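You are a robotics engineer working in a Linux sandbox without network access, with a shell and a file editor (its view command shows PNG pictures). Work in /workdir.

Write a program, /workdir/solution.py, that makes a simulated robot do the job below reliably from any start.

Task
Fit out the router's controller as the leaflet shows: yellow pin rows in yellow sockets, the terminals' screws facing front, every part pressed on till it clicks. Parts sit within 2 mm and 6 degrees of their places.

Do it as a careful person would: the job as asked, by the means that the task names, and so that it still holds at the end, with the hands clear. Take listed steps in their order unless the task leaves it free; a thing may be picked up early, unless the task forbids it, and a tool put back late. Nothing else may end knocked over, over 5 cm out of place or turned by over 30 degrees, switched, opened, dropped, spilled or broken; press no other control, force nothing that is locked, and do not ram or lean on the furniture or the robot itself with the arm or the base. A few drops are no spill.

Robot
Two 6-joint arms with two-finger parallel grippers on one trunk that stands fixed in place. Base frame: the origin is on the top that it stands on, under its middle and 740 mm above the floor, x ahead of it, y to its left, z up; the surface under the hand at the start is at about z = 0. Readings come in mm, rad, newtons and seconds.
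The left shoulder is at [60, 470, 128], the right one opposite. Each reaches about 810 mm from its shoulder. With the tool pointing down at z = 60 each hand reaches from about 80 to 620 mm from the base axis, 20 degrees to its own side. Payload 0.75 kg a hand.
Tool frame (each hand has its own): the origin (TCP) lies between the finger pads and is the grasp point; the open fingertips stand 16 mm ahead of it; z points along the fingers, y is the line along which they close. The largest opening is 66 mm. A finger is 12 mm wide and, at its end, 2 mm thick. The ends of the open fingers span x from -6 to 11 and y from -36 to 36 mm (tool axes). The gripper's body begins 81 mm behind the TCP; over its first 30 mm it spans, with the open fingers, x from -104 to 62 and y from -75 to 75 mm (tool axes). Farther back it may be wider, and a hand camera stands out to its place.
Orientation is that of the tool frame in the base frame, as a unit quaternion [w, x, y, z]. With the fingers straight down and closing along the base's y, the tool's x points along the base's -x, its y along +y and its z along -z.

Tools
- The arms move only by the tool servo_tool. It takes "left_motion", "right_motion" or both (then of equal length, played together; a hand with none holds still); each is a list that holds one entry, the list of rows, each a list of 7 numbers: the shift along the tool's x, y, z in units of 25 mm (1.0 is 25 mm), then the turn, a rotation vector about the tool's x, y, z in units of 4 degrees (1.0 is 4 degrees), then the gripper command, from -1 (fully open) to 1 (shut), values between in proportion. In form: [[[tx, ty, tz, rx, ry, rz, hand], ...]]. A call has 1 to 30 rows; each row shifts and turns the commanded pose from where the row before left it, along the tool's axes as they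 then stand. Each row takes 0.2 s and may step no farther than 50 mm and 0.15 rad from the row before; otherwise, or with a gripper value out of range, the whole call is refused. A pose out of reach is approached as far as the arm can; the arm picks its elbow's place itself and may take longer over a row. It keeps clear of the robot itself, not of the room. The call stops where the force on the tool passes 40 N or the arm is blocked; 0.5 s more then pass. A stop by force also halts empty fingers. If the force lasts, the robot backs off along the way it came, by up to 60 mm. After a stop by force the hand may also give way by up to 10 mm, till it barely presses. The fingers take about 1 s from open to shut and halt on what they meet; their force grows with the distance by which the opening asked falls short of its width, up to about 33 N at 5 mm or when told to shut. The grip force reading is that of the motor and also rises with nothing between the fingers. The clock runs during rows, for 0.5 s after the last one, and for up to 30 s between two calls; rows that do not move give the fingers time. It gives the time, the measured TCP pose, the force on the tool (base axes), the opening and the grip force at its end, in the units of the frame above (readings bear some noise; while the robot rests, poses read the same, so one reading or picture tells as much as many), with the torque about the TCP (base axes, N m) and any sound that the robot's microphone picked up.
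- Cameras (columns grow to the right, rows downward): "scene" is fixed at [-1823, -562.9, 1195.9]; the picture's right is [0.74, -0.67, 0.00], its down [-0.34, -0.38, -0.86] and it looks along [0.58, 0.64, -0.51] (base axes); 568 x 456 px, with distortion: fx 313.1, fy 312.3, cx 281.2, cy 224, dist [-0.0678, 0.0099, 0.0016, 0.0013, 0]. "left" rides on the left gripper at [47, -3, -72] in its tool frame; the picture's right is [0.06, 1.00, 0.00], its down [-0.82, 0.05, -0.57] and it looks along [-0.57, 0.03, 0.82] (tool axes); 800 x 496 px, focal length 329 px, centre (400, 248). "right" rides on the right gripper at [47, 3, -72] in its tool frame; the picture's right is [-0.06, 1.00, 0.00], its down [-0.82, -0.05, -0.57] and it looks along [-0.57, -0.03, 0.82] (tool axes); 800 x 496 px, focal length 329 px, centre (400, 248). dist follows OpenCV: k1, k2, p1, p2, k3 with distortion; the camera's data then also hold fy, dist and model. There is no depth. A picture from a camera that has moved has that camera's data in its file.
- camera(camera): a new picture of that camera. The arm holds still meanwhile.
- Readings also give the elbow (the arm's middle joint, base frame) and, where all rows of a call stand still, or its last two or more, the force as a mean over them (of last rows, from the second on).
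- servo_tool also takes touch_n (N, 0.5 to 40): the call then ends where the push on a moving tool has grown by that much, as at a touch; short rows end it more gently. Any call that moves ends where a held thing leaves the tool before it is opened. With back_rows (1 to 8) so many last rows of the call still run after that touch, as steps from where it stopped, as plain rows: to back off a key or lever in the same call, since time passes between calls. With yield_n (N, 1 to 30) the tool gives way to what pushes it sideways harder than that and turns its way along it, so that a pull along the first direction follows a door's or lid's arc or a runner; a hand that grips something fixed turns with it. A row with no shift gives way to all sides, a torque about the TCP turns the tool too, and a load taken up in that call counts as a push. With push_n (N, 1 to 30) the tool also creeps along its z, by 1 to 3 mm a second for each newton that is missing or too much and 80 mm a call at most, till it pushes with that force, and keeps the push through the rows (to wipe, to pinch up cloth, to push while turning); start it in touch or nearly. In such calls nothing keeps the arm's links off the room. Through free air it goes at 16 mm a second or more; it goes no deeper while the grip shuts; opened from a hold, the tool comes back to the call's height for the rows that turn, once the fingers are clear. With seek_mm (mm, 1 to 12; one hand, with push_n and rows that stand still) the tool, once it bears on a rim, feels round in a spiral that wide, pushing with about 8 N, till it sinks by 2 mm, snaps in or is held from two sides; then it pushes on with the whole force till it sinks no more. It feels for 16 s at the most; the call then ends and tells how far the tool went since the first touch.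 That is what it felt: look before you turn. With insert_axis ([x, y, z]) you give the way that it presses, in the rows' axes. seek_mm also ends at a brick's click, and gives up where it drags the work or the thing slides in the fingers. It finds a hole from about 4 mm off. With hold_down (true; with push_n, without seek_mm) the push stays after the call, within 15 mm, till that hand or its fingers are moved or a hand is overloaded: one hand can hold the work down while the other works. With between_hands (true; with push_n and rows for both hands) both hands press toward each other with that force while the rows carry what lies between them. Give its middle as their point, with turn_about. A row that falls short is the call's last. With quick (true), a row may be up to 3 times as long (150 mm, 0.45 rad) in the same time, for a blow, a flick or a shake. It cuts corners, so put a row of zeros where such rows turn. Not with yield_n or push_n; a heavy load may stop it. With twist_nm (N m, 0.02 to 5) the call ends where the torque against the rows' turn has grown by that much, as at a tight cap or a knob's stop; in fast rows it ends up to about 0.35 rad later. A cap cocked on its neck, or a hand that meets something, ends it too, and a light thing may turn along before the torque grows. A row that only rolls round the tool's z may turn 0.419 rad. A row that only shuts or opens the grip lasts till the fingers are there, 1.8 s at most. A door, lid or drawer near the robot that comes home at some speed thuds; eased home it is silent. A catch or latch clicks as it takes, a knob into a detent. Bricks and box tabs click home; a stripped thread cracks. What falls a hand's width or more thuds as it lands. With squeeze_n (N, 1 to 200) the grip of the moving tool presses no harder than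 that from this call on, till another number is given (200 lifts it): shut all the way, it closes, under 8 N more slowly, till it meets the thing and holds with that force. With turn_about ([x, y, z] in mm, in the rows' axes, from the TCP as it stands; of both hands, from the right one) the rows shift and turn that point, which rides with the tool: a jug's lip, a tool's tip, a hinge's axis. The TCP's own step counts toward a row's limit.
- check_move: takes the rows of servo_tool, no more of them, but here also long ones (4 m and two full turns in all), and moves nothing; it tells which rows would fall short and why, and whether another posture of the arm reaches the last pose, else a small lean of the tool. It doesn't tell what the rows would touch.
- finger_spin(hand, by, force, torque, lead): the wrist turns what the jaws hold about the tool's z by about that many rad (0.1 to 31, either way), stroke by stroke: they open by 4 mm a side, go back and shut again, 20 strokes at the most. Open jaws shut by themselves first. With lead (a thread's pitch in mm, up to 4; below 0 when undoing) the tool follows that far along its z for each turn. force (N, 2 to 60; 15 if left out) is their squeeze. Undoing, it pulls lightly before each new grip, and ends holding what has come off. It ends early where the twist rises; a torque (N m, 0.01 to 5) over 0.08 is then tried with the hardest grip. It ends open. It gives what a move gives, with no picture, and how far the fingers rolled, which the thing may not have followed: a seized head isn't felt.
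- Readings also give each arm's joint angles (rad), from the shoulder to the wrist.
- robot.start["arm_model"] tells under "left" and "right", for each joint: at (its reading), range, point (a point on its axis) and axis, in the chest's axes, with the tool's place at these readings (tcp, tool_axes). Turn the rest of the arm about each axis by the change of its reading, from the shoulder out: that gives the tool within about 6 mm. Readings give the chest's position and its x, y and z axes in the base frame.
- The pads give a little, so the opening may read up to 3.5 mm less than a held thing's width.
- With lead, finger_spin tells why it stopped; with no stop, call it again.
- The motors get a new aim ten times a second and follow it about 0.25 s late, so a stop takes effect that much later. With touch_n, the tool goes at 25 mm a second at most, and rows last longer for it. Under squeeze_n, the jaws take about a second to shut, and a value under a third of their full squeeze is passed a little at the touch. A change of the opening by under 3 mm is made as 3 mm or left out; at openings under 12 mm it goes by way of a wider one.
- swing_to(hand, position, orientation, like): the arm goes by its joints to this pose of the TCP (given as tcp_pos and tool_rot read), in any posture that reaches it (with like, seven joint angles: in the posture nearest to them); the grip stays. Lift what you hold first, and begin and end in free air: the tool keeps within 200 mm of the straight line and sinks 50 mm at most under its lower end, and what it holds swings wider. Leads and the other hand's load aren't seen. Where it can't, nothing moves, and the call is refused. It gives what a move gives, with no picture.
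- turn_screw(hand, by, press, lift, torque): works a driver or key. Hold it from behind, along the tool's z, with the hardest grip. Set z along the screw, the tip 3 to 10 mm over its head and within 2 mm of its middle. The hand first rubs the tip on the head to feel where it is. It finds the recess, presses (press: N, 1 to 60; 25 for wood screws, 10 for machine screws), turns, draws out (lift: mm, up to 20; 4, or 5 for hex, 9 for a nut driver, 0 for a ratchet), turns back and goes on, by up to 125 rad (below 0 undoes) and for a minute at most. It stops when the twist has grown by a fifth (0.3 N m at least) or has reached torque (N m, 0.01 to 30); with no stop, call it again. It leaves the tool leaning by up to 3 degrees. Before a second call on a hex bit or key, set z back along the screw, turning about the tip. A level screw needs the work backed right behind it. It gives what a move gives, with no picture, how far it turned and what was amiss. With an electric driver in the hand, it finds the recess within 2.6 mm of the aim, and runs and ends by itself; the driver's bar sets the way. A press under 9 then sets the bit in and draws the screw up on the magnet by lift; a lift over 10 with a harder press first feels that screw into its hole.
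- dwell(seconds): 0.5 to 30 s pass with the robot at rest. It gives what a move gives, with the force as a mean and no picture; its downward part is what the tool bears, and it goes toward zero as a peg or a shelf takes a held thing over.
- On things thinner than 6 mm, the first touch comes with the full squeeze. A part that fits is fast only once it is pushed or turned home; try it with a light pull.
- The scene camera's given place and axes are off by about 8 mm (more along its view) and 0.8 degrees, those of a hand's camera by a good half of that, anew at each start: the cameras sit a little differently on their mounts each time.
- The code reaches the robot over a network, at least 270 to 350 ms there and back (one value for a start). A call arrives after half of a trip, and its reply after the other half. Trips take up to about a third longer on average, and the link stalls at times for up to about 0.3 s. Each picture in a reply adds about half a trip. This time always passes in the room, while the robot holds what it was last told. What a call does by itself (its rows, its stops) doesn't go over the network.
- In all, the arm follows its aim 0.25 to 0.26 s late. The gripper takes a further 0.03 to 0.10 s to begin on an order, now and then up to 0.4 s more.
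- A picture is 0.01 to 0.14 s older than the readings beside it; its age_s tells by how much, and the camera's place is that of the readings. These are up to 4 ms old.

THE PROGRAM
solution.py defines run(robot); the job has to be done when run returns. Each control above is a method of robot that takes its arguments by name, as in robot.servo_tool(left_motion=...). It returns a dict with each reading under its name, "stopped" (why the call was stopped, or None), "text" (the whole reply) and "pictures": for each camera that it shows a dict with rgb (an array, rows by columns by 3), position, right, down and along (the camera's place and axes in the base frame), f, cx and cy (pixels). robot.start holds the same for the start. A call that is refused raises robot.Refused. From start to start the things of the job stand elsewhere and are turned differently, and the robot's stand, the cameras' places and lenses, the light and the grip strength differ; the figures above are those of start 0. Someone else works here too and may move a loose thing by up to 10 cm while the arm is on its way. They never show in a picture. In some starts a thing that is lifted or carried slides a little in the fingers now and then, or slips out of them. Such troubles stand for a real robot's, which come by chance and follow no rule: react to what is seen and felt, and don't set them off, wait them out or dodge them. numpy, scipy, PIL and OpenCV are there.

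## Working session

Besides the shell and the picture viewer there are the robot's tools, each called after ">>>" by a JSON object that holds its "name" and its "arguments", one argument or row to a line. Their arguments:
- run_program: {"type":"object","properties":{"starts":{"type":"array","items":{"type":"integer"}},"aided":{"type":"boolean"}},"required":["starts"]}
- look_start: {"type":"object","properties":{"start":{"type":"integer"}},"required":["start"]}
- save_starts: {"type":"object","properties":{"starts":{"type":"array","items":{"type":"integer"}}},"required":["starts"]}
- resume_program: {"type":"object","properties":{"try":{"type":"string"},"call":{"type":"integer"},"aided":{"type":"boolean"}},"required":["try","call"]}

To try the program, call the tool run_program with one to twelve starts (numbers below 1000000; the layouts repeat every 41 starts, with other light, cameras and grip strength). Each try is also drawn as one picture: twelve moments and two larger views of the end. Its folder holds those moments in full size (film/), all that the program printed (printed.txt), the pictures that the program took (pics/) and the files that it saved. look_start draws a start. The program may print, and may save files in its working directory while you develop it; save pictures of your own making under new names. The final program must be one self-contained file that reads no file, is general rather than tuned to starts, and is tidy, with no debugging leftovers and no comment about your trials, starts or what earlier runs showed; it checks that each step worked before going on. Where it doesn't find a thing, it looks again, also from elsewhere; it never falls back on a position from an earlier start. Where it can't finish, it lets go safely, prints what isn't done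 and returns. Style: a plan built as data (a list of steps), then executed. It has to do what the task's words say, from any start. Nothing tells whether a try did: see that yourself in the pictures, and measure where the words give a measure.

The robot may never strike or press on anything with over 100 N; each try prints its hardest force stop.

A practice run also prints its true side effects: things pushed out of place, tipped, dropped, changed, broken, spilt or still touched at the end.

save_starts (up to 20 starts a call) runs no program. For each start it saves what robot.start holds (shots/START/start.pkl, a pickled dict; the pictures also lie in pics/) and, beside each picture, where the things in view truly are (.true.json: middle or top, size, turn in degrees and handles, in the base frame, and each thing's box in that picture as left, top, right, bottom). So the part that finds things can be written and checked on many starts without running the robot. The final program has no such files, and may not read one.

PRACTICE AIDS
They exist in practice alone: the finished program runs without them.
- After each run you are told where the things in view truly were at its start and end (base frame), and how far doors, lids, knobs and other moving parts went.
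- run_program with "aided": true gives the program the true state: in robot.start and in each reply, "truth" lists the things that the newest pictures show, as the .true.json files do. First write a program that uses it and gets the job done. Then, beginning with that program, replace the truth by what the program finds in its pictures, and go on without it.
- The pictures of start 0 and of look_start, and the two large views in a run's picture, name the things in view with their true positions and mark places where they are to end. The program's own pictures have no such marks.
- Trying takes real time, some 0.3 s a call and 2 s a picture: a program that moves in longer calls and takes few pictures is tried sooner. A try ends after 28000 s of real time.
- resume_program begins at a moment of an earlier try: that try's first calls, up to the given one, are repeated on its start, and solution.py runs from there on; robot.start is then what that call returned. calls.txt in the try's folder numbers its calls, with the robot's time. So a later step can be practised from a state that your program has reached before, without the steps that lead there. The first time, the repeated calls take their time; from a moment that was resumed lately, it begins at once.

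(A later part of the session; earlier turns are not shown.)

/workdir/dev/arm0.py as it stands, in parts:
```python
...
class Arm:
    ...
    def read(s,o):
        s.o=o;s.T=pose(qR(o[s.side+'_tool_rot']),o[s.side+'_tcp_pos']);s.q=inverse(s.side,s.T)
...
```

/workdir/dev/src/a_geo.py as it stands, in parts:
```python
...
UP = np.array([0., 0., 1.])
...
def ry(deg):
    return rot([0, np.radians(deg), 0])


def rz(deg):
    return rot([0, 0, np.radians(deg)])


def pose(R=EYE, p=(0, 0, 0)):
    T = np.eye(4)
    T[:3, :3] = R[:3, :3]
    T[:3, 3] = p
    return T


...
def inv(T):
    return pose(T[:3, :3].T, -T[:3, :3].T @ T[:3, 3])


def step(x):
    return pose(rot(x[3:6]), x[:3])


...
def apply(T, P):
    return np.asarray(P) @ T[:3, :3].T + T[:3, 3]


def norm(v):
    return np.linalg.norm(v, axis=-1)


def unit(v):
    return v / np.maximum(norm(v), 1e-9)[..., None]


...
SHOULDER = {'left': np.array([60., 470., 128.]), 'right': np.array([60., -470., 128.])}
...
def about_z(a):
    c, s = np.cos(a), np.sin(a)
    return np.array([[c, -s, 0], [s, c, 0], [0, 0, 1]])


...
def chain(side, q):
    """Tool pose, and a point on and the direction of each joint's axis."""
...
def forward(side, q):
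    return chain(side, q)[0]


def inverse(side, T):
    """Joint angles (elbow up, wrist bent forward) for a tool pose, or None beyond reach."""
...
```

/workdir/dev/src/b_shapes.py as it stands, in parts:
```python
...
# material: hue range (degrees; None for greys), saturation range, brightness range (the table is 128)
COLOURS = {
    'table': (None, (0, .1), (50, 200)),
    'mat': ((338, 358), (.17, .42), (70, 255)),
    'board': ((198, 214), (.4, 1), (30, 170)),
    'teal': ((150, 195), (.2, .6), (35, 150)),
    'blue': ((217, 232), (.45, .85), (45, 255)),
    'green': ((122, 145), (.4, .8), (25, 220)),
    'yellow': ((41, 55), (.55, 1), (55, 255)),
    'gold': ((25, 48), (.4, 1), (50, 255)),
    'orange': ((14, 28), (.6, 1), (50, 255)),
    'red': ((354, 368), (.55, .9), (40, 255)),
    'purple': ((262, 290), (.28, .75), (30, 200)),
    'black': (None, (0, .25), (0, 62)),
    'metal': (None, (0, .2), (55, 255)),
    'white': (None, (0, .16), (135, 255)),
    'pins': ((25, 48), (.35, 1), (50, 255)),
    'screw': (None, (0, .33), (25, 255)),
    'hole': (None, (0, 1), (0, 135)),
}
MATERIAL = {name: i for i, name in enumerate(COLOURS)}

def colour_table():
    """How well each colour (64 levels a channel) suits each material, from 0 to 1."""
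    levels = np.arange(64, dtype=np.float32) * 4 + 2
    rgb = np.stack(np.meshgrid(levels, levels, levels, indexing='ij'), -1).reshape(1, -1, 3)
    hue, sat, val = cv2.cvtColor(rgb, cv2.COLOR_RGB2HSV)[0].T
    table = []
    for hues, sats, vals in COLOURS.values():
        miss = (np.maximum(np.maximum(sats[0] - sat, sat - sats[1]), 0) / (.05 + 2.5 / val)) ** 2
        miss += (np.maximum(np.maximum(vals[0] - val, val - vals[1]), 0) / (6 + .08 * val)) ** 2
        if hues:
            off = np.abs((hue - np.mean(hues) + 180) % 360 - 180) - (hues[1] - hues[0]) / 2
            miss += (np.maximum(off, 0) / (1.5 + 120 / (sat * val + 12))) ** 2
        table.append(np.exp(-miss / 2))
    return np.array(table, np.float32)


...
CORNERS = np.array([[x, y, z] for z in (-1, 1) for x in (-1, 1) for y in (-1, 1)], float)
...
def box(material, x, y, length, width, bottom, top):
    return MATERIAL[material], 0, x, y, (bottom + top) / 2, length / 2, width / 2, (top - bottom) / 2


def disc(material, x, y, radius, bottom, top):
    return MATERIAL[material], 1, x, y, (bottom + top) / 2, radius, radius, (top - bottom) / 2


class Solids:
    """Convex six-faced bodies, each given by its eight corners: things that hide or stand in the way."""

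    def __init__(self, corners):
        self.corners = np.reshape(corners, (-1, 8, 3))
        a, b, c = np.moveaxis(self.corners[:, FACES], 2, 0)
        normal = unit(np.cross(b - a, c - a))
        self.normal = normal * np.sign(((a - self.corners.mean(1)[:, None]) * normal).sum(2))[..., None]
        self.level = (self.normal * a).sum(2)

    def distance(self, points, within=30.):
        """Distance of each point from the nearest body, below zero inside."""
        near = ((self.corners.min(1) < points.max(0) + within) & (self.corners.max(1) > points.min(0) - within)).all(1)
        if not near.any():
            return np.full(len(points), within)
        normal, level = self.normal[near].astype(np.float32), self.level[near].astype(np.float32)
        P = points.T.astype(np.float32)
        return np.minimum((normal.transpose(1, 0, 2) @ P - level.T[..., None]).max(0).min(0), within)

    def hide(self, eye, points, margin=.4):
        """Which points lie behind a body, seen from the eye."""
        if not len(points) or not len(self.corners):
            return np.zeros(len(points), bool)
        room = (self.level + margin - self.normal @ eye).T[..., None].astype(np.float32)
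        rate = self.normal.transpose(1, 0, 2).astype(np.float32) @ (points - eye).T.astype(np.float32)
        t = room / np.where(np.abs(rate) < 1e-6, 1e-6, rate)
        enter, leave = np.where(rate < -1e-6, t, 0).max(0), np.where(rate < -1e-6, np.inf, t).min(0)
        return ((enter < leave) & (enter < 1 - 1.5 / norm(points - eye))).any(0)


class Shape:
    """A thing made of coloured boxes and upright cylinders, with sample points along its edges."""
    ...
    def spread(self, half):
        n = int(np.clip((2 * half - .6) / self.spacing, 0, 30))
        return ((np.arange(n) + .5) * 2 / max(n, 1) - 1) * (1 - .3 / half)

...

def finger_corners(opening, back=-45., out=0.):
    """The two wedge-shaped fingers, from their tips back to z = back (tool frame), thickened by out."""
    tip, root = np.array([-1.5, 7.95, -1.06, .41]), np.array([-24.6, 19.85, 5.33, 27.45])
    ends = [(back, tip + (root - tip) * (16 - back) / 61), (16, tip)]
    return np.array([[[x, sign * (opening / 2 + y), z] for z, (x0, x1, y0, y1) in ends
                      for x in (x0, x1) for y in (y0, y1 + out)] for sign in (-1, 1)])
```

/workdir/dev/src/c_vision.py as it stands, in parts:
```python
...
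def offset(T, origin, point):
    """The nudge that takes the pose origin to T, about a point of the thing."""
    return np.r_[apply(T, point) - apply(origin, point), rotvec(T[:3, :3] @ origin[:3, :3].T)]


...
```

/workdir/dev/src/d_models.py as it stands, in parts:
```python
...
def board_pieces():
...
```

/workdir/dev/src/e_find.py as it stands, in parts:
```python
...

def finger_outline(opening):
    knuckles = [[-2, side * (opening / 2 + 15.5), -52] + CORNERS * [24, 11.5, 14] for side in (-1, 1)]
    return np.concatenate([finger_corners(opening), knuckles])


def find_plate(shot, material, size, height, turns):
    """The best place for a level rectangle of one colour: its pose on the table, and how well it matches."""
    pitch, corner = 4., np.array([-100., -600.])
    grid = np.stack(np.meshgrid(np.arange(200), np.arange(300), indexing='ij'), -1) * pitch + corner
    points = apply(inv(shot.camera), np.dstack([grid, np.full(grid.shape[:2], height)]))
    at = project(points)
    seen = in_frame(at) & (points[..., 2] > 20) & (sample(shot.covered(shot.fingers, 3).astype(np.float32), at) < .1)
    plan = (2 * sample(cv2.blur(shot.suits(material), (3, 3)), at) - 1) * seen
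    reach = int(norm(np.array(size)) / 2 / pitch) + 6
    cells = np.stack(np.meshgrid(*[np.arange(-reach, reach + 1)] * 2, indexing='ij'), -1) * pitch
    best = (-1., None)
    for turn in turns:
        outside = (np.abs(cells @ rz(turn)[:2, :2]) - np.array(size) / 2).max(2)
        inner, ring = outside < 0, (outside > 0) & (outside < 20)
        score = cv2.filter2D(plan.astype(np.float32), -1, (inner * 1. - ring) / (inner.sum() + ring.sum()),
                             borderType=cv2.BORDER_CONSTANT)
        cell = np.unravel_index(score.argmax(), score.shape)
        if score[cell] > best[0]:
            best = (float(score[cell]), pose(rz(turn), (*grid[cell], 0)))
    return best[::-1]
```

```bash
cd /workdir/dev; python3 - <<'E'
p='src/b_shapes.py';s=open(p).read()
a=s.index("COLOURS = {");b=s.index("MATERIAL = ")
s=s[:a]+"""COLOURS = {
    'table': (None, (0, .04), (45, 200)),
    'mat': ((346, 356), (.2, .35), (70, 255)),
    'board': ((203, 216), (.45, 1), (25, 170)),
    'teal': ((150, 195), (.15, .6), (35, 170)),
    'blue': ((220, 230), (.42, .8), (50, 255)),
    'green': ((105, 140), (.3, .75), (25, 220)),
    'yellow': ((40, 55), (.52, 1), (55, 255)),
    'gold': ((25, 48), (.4, 1), (50, 255)),
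    'orange': ((14, 26), (.6, 1), (50, 255)),
    'red': ((359, 368), (.36, .9), (40, 255)),
    'purple': ((268, 290), (.26, .7), (30, 200)),
    'cream': ((22, 45), (.085, .17), (75, 255)),
    'black': (None, (0, .3), (0, 60)),
    'metal': (None, (0, .22), (55, 255)),
    'pins': ((25, 48), (.35, 1), (45, 255)),
    'screw': (None, (0, .3), (25, 255)),
    'hole': (None, (0, 1), (0, 125)),
}
"""+s[b:]
s=s.replace("/ (.05 + 2.5 / val)) ** 2","/ (.015 + .1 * sat + 2.5 / val)) ** 2")
a=s.index("    def distance(self, points");b=s.index("    def hide(")
s=s[:a]+'''    def clearance(self, other, within=25.):
        """A lower bound of the distance to the other bodies, below zero where they may overlap."""
        near = ((self.low[:, None] < other.high + within) & (self.high[:, None] > other.low - within)).all(2)
        if not near.any():
            return within
        i, j = np.nonzero(near)
        gaps = [((a.normal[m] @ b.corners[n].transpose(0, 2, 1)).min(2) - a.level[m]).max(1)
                for a, m, b, n in ((self, i, other, j), (other, j, self, i))]
        return min(float(np.maximum(*gaps).min()), within)

'''+s[b:]
s=s.replace("""        self.level = (self.normal * a).sum(2)
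""","""        self.level = (self.normal * a).sum(2)
        self.low, self.high = self.corners.min(1), self.corners.max(1)
""")
s=s.replace('''class Solids:''','''def block(x, y, z):
    """The corners of a box, from its extents along the axes."""
    low, high = np.array([x, y, z], float).T
    return (low + high) / 2 + (high - low) / 2 * CORNERS


def beam(a, b, half):
    along = unit(b - a)
    across = unit(np.cross(along, UP + [1e-3, 2e-3, 0]))
    return (a + b) / 2 + CORNERS * [half, half, norm(b - a) / 2] @ np.array([across, np.cross(along, across), along])


class Solids:''')
a=s.index("def finger_corners")
s=s[:a]+'''# ---------------------------------------------------------------- the robot's own bodies

def finger_corners(opening, back=-45., front=16.):
    """The two wedge-shaped fingers between two places along the tool's z."""
    tip, root = np.array([-.75, 8.7, -1.06, .41]), np.array([-23.6, 20.85, 5.33, 27.45])
    ends = [(z, tip + (root - tip) * (16 - z) / 61) for z in (back, front)]
    return np.array([[[x, sign * (opening / 2 + y), z] for z, (x0, x1, y0, y1) in ends
                      for x in (x0, x1) for y in (y0, y1)] for sign in (-1, 1)])


def finger_outline(opening):
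    knuckles = [[-1, side * (opening / 2 + 15.5), -52] + CORNERS * [24, 11.5, 14] for side in (-1, 1)]
    return np.concatenate([finger_corners(opening), knuckles])


HAND_BODY = np.array([block((-36, 36), (-78, 78), (-115, -58)), block((30, 69), (-19, 19), (-95, -53)),
                      block((-112, -30), (-32, 32), (-150, -73)), block((-44, 44), (-44, 44), (-240, -110))])


def hand_corners(opening):
    """The hand for keeping clear of things: fingers as they are, the rest with a margin."""
    return np.concatenate([finger_corners(opening, 2.), finger_corners(opening, -45., 2.),
                           finger_outline(opening + 4)[2:], HAND_BODY])


def link_corners(points):
    """Upper arm and forearm, from the points on the joints' axes."""
    return np.array([beam(points[1], points[2], 45), beam(points[2], points[3], 42)])


def stand_corners():
    """The mast and the two arms' feet."""
    parts = [block((-53, 53), (-53, 53), (0, 75)), block((-30, 30), (-30, 30), (0, 900))]
    for x, y, _ in SHOULDER.values():
        parts += [block((x - 102, x + 102), (y - 48, y + 48), (0, 24)), block((x - 48, x + 48), (y - 102, y + 102), (0, 24)),
                  block((x - 55, x + 55), (y - 55, y + 55), (0, 170))]
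        parts += [apply(pose(rz(a), (x, y, 0)), block((-104, 104), (-42, 42), (0, 24))) for a in (45, -45)]
    return np.array(parts)


STAND = stand_corners()
TABLE = block((-400, 900), (-1200, 1200), (-50, 0))[None]
'''
open(p,'w').write(s)
p='src/e_find.py';s=open(p).read()
a=s.index("def finger_outline");b=s.index("def find_plate");s=s[:a]+s[b:]
open(p,'w').write(s)
p='src/d_models.py';s=open(p).read()
a=s.index("BOARD = ")
s=s[:a]+'''def pin_rows(along, spacing, length, top, colours):
    """Two headers with their pins, running along x or y."""
    pieces = []
    for side, colour in zip((1, -1), colours):
        for material, long, wide, z in ((colour, length, 2.55, (6.1, top)), ('pins', length - 1.7, .8, (0, 6.1))):
            pieces.append(box(material, 0, side * spacing, long, wide, *z) if along == 'x'
                          else box(material, side * spacing, 0, wide, long, *z))
    return pieces


def driver_pieces():
    return (pin_rows('x', 6.35, 20.1, 8.6, ('yellow', 'black'))
            + [box('purple', 0, 0, 20.25, 15.3, 8.6, 10.17), box('yellow', 0, 7.1, 20.1, 1.1, 10.17, 10.5),
               box('metal', 0, 0, 14.2, 11.1, 10.17, 13.2), box('black', 0, 0, 13, 10.9, 13.2, 21.85)]
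            + [box('metal', i * 3.23, 0, 1.28, 11.1, 13.2, 21.96) for i in range(-2, 3)])


def module_pieces():
    return (pin_rows('y', 7.62, 38.1, 8.8, ('black', 'yellow'))
            + [box('red', 0, 0, 17.9, 44.2, 8.8, 10.27), box('yellow', -8.1, 0, 1.8, 38.1, 10.27, 10.95),
               box('metal', 0, -4.4, 13.1, 23.2, 10.27, 15.9), box('metal', 0, 18.1, 7.35, 8, 10.27, 14.4)])


def relay_pieces():
    return pin_rows('x', 7.62, 12.6, 9.3, ('black', 'black')) + [box('blue', 0, 0, 15.5, 19.6, 9.3, 23.95)]


def fuse_pieces():
    return ([box('yellow', 0, 0, 3.3, 19, 6.6, 16.85), box('yellow', 0, 0, 4.7, 18.9, 16.85, 19)]
            + [box('metal', 0, side * 4.6, .5, 5.3, 0, 6.6) for side in (-1, 1)])


def terminal_pieces(colour, length, screws):
    pieces = [box(colour, 0, 0, 11.85, length, 8.25, 21.85), box(colour, 0, 0, 7.6, length - 2.85, 0, 8.25),
              box(colour, 2.7, 0, 5.4, 2.3, 0, 8.25)]
    for y in screws:
        pieces += [box('black', 0, y, 4.2, 3.2, 21.8, 21.9), box('screw', -5.95, y, .3, 2.7, 13.8, 16.5)]
    return pieces


def cover_pieces():
    pieces = [box('cream', 0, 0, 87.9, 195.9, 0, 3), disc('hole', 0, 0, 16.9, 2.9, 3.05),
              disc('hole', -21, -74, 5.1, 2.9, 3.05)]
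    for side in (-1, 1):
        pieces += [box('cream', side * 21.9, 0, 2.8, 46.6, 3, 14.9), box('cream', 0, side * 21.9, 46.6, 2.8, 3, 14.9)]
        pieces += [disc('hole', x, side * 91, 2.25, 2.9, 3.05) for x in (-37, 37)]
    return pieces


class Kind:
    """One sort of part: its shape, the colour it is spotted by, the boxes it may be gripped on and the boxes it fills.

    twins are the turns about its upright axis after which it fits its place as well.
    """

    def __init__(self, name, pieces, colour, pads, hull, twins=(0,), stands=False):
        self.name, self.colour, self.stands = name, colour, stands
        self.shape = Shape(pieces, max(1.2, np.max([piece[5:] for piece in pieces]) / 33))
        self.pads = [(axis, block(*extents)) for axes, extents in pads for axis in axes]
        self.hull = np.array([block(*extents) for extents in hull])
        self.twins = [pose(rz(a)) for a in twins]


def slab(length, width, bottom, top, y=0.):
    return (-length / 2, length / 2), (y - width / 2, y + width / 2), (bottom, top)


def terminal(name, colour, length, screws):
    body = slab(12, length, 8.2, 22)
    return Kind(name, terminal_pieces(colour, length, screws), colour, [((0, 1), body)],
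                [body, slab(10.8, length - 2.85, 0, 8.2)])


HEATSINK, DRIVER_PCB = slab(14.2, 11.1, 10.2, 22), slab(20.3, 15.3, 6.1, 10.2)
CAN, MODULE_PCB = slab(13.1, 23.2, 10.3, 16, -4.4), slab(18, 44.3, 6.1, 10.3)
RELAY_BODY, FUSE_BODY, COLLAR = slab(15.6, 19.7, 9.2, 24), slab(4.7, 19, 6.6, 19), slab(46.6, 46.6, 3, 15)
FAN_BODY, KNOB_BODY = slab(40, 40, 0, 28), slab(20, 20, 0, 18)
KINDS = {kind.name: kind for kind in [
    Kind('driver', driver_pieces(), 'purple', [((0, 1), HEATSINK), ((0, 1), DRIVER_PCB)],
         [HEATSINK, DRIVER_PCB, slab(18.6, 13.5, 0, 6.1)]),
    Kind('module', module_pieces(), 'red', [((0,), CAN), ((0, 1), MODULE_PCB)],
         [CAN, MODULE_PCB, slab(7.4, 8, 10.3, 14.4, 18.1), slab(16, 36.4, 0, 6.1)]),
    Kind('knob', [disc('red', 0, 0, 10, 0, 17.8)], 'red', [((0,), KNOB_BODY)], [KNOB_BODY], range(0, 360, 20), True),
    Kind('relay', relay_pieces(), 'blue', [((0, 1), RELAY_BODY)], [RELAY_BODY, slab(12.6, 17.8, 0, 9.2)], (0, 180)),
    terminal('motor terminal', 'green', 22.7, (-7.58, -2.53, 2.53, 7.58)),
    terminal('power terminal', 'orange', 16.9, (-3.53, 3.53)),
    Kind('fuse', fuse_pieces(), 'yellow', [((0, 1), FUSE_BODY)], [FUSE_BODY, slab(1, 14.5, 0, 6.6)], (0, 180)),
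    Kind('fan', [box('black', 0, 0, 39.7, 39.7, 0, 27.7), disc('cream', 0, 0, 7.7, 27.6, 27.8)], 'black',
         [((0, 1), FAN_BODY)], [FAN_BODY], (0, 90, 180, 270), True),
    Kind('cover', cover_pieces(), 'cream', [((0, 1), COLLAR)], [COLLAR, slab(88, 196, 0, 3)], stands=True),
]}

BOARD = Shape(board_pieces(), 2.)
MAT = Shape([box('mat', 0, 0, 170, 190, 0, 10), box('black', 0, -63, 7, 22, 10, 17)], 4.)
SHEET = Shape([box('cream', 0, 0, 1, 420, 0, 297)], 8.)
SHEET_LEAN = pose(ry(27))
'''
open(p,'w').write(s)
E
cat > src/g_calibration.py <<'E'


# ---------------------------------------------------------------- calibration

def weight_torques(side, q):
    """What the arm's own weight loads each joint with (N m)."""
    tool, points, axes = chain(side, q)
    s, e, w = points[[0, 2, 3]]
    masses = np.array([.8, .8, .67])[:, None]
    centres = np.array([s + .68 * (e - s), e + .58 * (w - e), w + 70 * tool[:3, 2] - 15 * tool[:3, 0]])
    beyond = np.arange(6)[:, None] <= [1, 3, 5]
    moments = np.cross(centres - points[:, None], -9.81e-3 * masses * UP)
    return np.einsum('jmk,jk,jm->j', moments, axes, beyond)


class Calibration:
    """Where the hands truly are for given readings, fitted to all sightings of things that lie still on the table.

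    Each arm has six joint offsets, six joint sags and a small shift and turn of the hand on the wrist.
    """
    USUAL = np.r_[np.zeros(9), .025, .025, np.zeros(7)]
    SPREAD = np.r_[[.035] * 6, 1e-4, .004, .004, .015, .015, .015, [.6] * 3, [.004] * 3]

    def __init__(self):
        self.terms = {side: self.USUAL.copy() for side in SHOULDER}
        self.marks, self.sightings = {}, []

    def true_joints(self, side, q):
        return q + self.terms[side][:6] + self.terms[side][6:12] * weight_torques(side, q)

    def tool(self, side, q):
        return forward(side, self.true_joints(side, q)) @ step(self.terms[side][12:])

    def joints(self, side, T):
        """The readings at which the tool truly has this pose, or None."""
        q = inverse(side, T @ inv(step(self.terms[side][12:])))
        if q is None:
            return None
        q = q - self.terms[side][:6]
        return q - self.terms[side][6:12] * weight_torques(side, q)

    def mark(self, name):
        x, y, turn = self.marks[name]
        return pose(about_z(turn), (x, y, 0))

    def note(self, name, shape, shot, T, covariance):
        self.marks.setdefault(name, np.r_[T[:2, 3], np.arctan2(T[1, 0], T[0, 0])])
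        self.sightings.append((name, shape.middle, shot.side, shot.q, weight_torques(shot.side, shot.q),
                               inv(shot.tool) @ T, np.linalg.inv(4 * covariance + spread(.4, .08))))

    def solve(self, rounds=2):
        names = list(self.marks)
        arms = {side: slice(18 * i, 18 * i + 18) for i, side in enumerate(self.terms)}
        marks = {name: slice(36 + 3 * i, 39 + 3 * i) for i, name in enumerate(names)}
        firm = np.r_[self.SPREAD ** -2, self.SPREAD ** -2, np.full(3 * len(names), 1e-4)]
        for _ in range(rounds):
            H = np.diag(firm)
            b = firm * np.concatenate([self.USUAL - x for x in self.terms.values()] + [np.zeros(3 * len(names))])
            for name, middle, side, q, load, relative, weight in self.sightings:
                terms = self.terms[side]
                tool, points, axes = chain(side, q + terms[:6] + terms[6:12] * load)
                seen, R = tool @ step(terms[12:]) @ relative, tool[:3, :3].T
                miss, at = offset(seen, self.mark(name), middle), apply(seen, middle)
                by_joint = np.c_[np.cross(axes, at - points), axes]
                J = np.zeros((len(b), 6))
                J[arms[side]] = np.r_[by_joint, by_joint * load[:, None], np.c_[R, 0 * R],
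                                      np.c_[np.cross(R, at - tool[:3, 3]), R]]
                J[marks[name]] = -np.eye(6)[[0, 1, 5]]
                weighted = J @ weight / (1 + np.sqrt(miss @ weight @ miss) / 4)
                H, b = H + weighted @ J.T, b - weighted @ miss
            change = np.linalg.solve(H, b)
            for side in arms:
                self.terms[side] += change[arms[side]]
            for name in marks:
                self.marks[name] += change[marks[name]]
E
sed -i "s/'white'/'cream'/g" pm2.py
python3 - <<'E'
from dv import *
print({k:(len(v.shape.samples),v.shape.spacing) for k,v in KINDS.items()})
import json,glob
for s in range(20):
    T={}
    for f in glob.glob(f'/workdir/shots/{s}/pics/*.true.json'):
        for t in json.load(open(f))['things']: T[t['name']]=t
    print(s,[(k,v['centre'],v['size'],v['yaw']) for k,v in T.items() if k not in ('stepper driver','processor module','relay','motor terminal','power terminal','fuse','fan','speed knob','cover')]) if s<4 else 0
E
```

```text
{'driver': (924, 1.2), 'module': (1000, 1.2), 'knob': (80, 1.2), 'relay': (352, 1.2), 'motor terminal': (412, 1.2), 'power terminal': (316, 1.2), 'fuse': (240, 1.2), 'fan': (408, 1.2), 'cover': (678, np.float64(2.9681818181818183))}
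0 [('controller leaflet', [488.0, -112.0, 133.0], [420.0, 193.0, 265.0], -101.0)]
1 [('controller leaflet', [550.0, -163.0, 133.0], [420.0, 193.0, 265.0], -86.0)]
2 [('controller leaflet', [560.0, -71.0, 133.0], [420.0, 193.0, 265.0], -88.0)]
3 [('controller leaflet', [528.0, 5.0, 133.0], [420.0, 193.0, 265.0], -89.0)]
```

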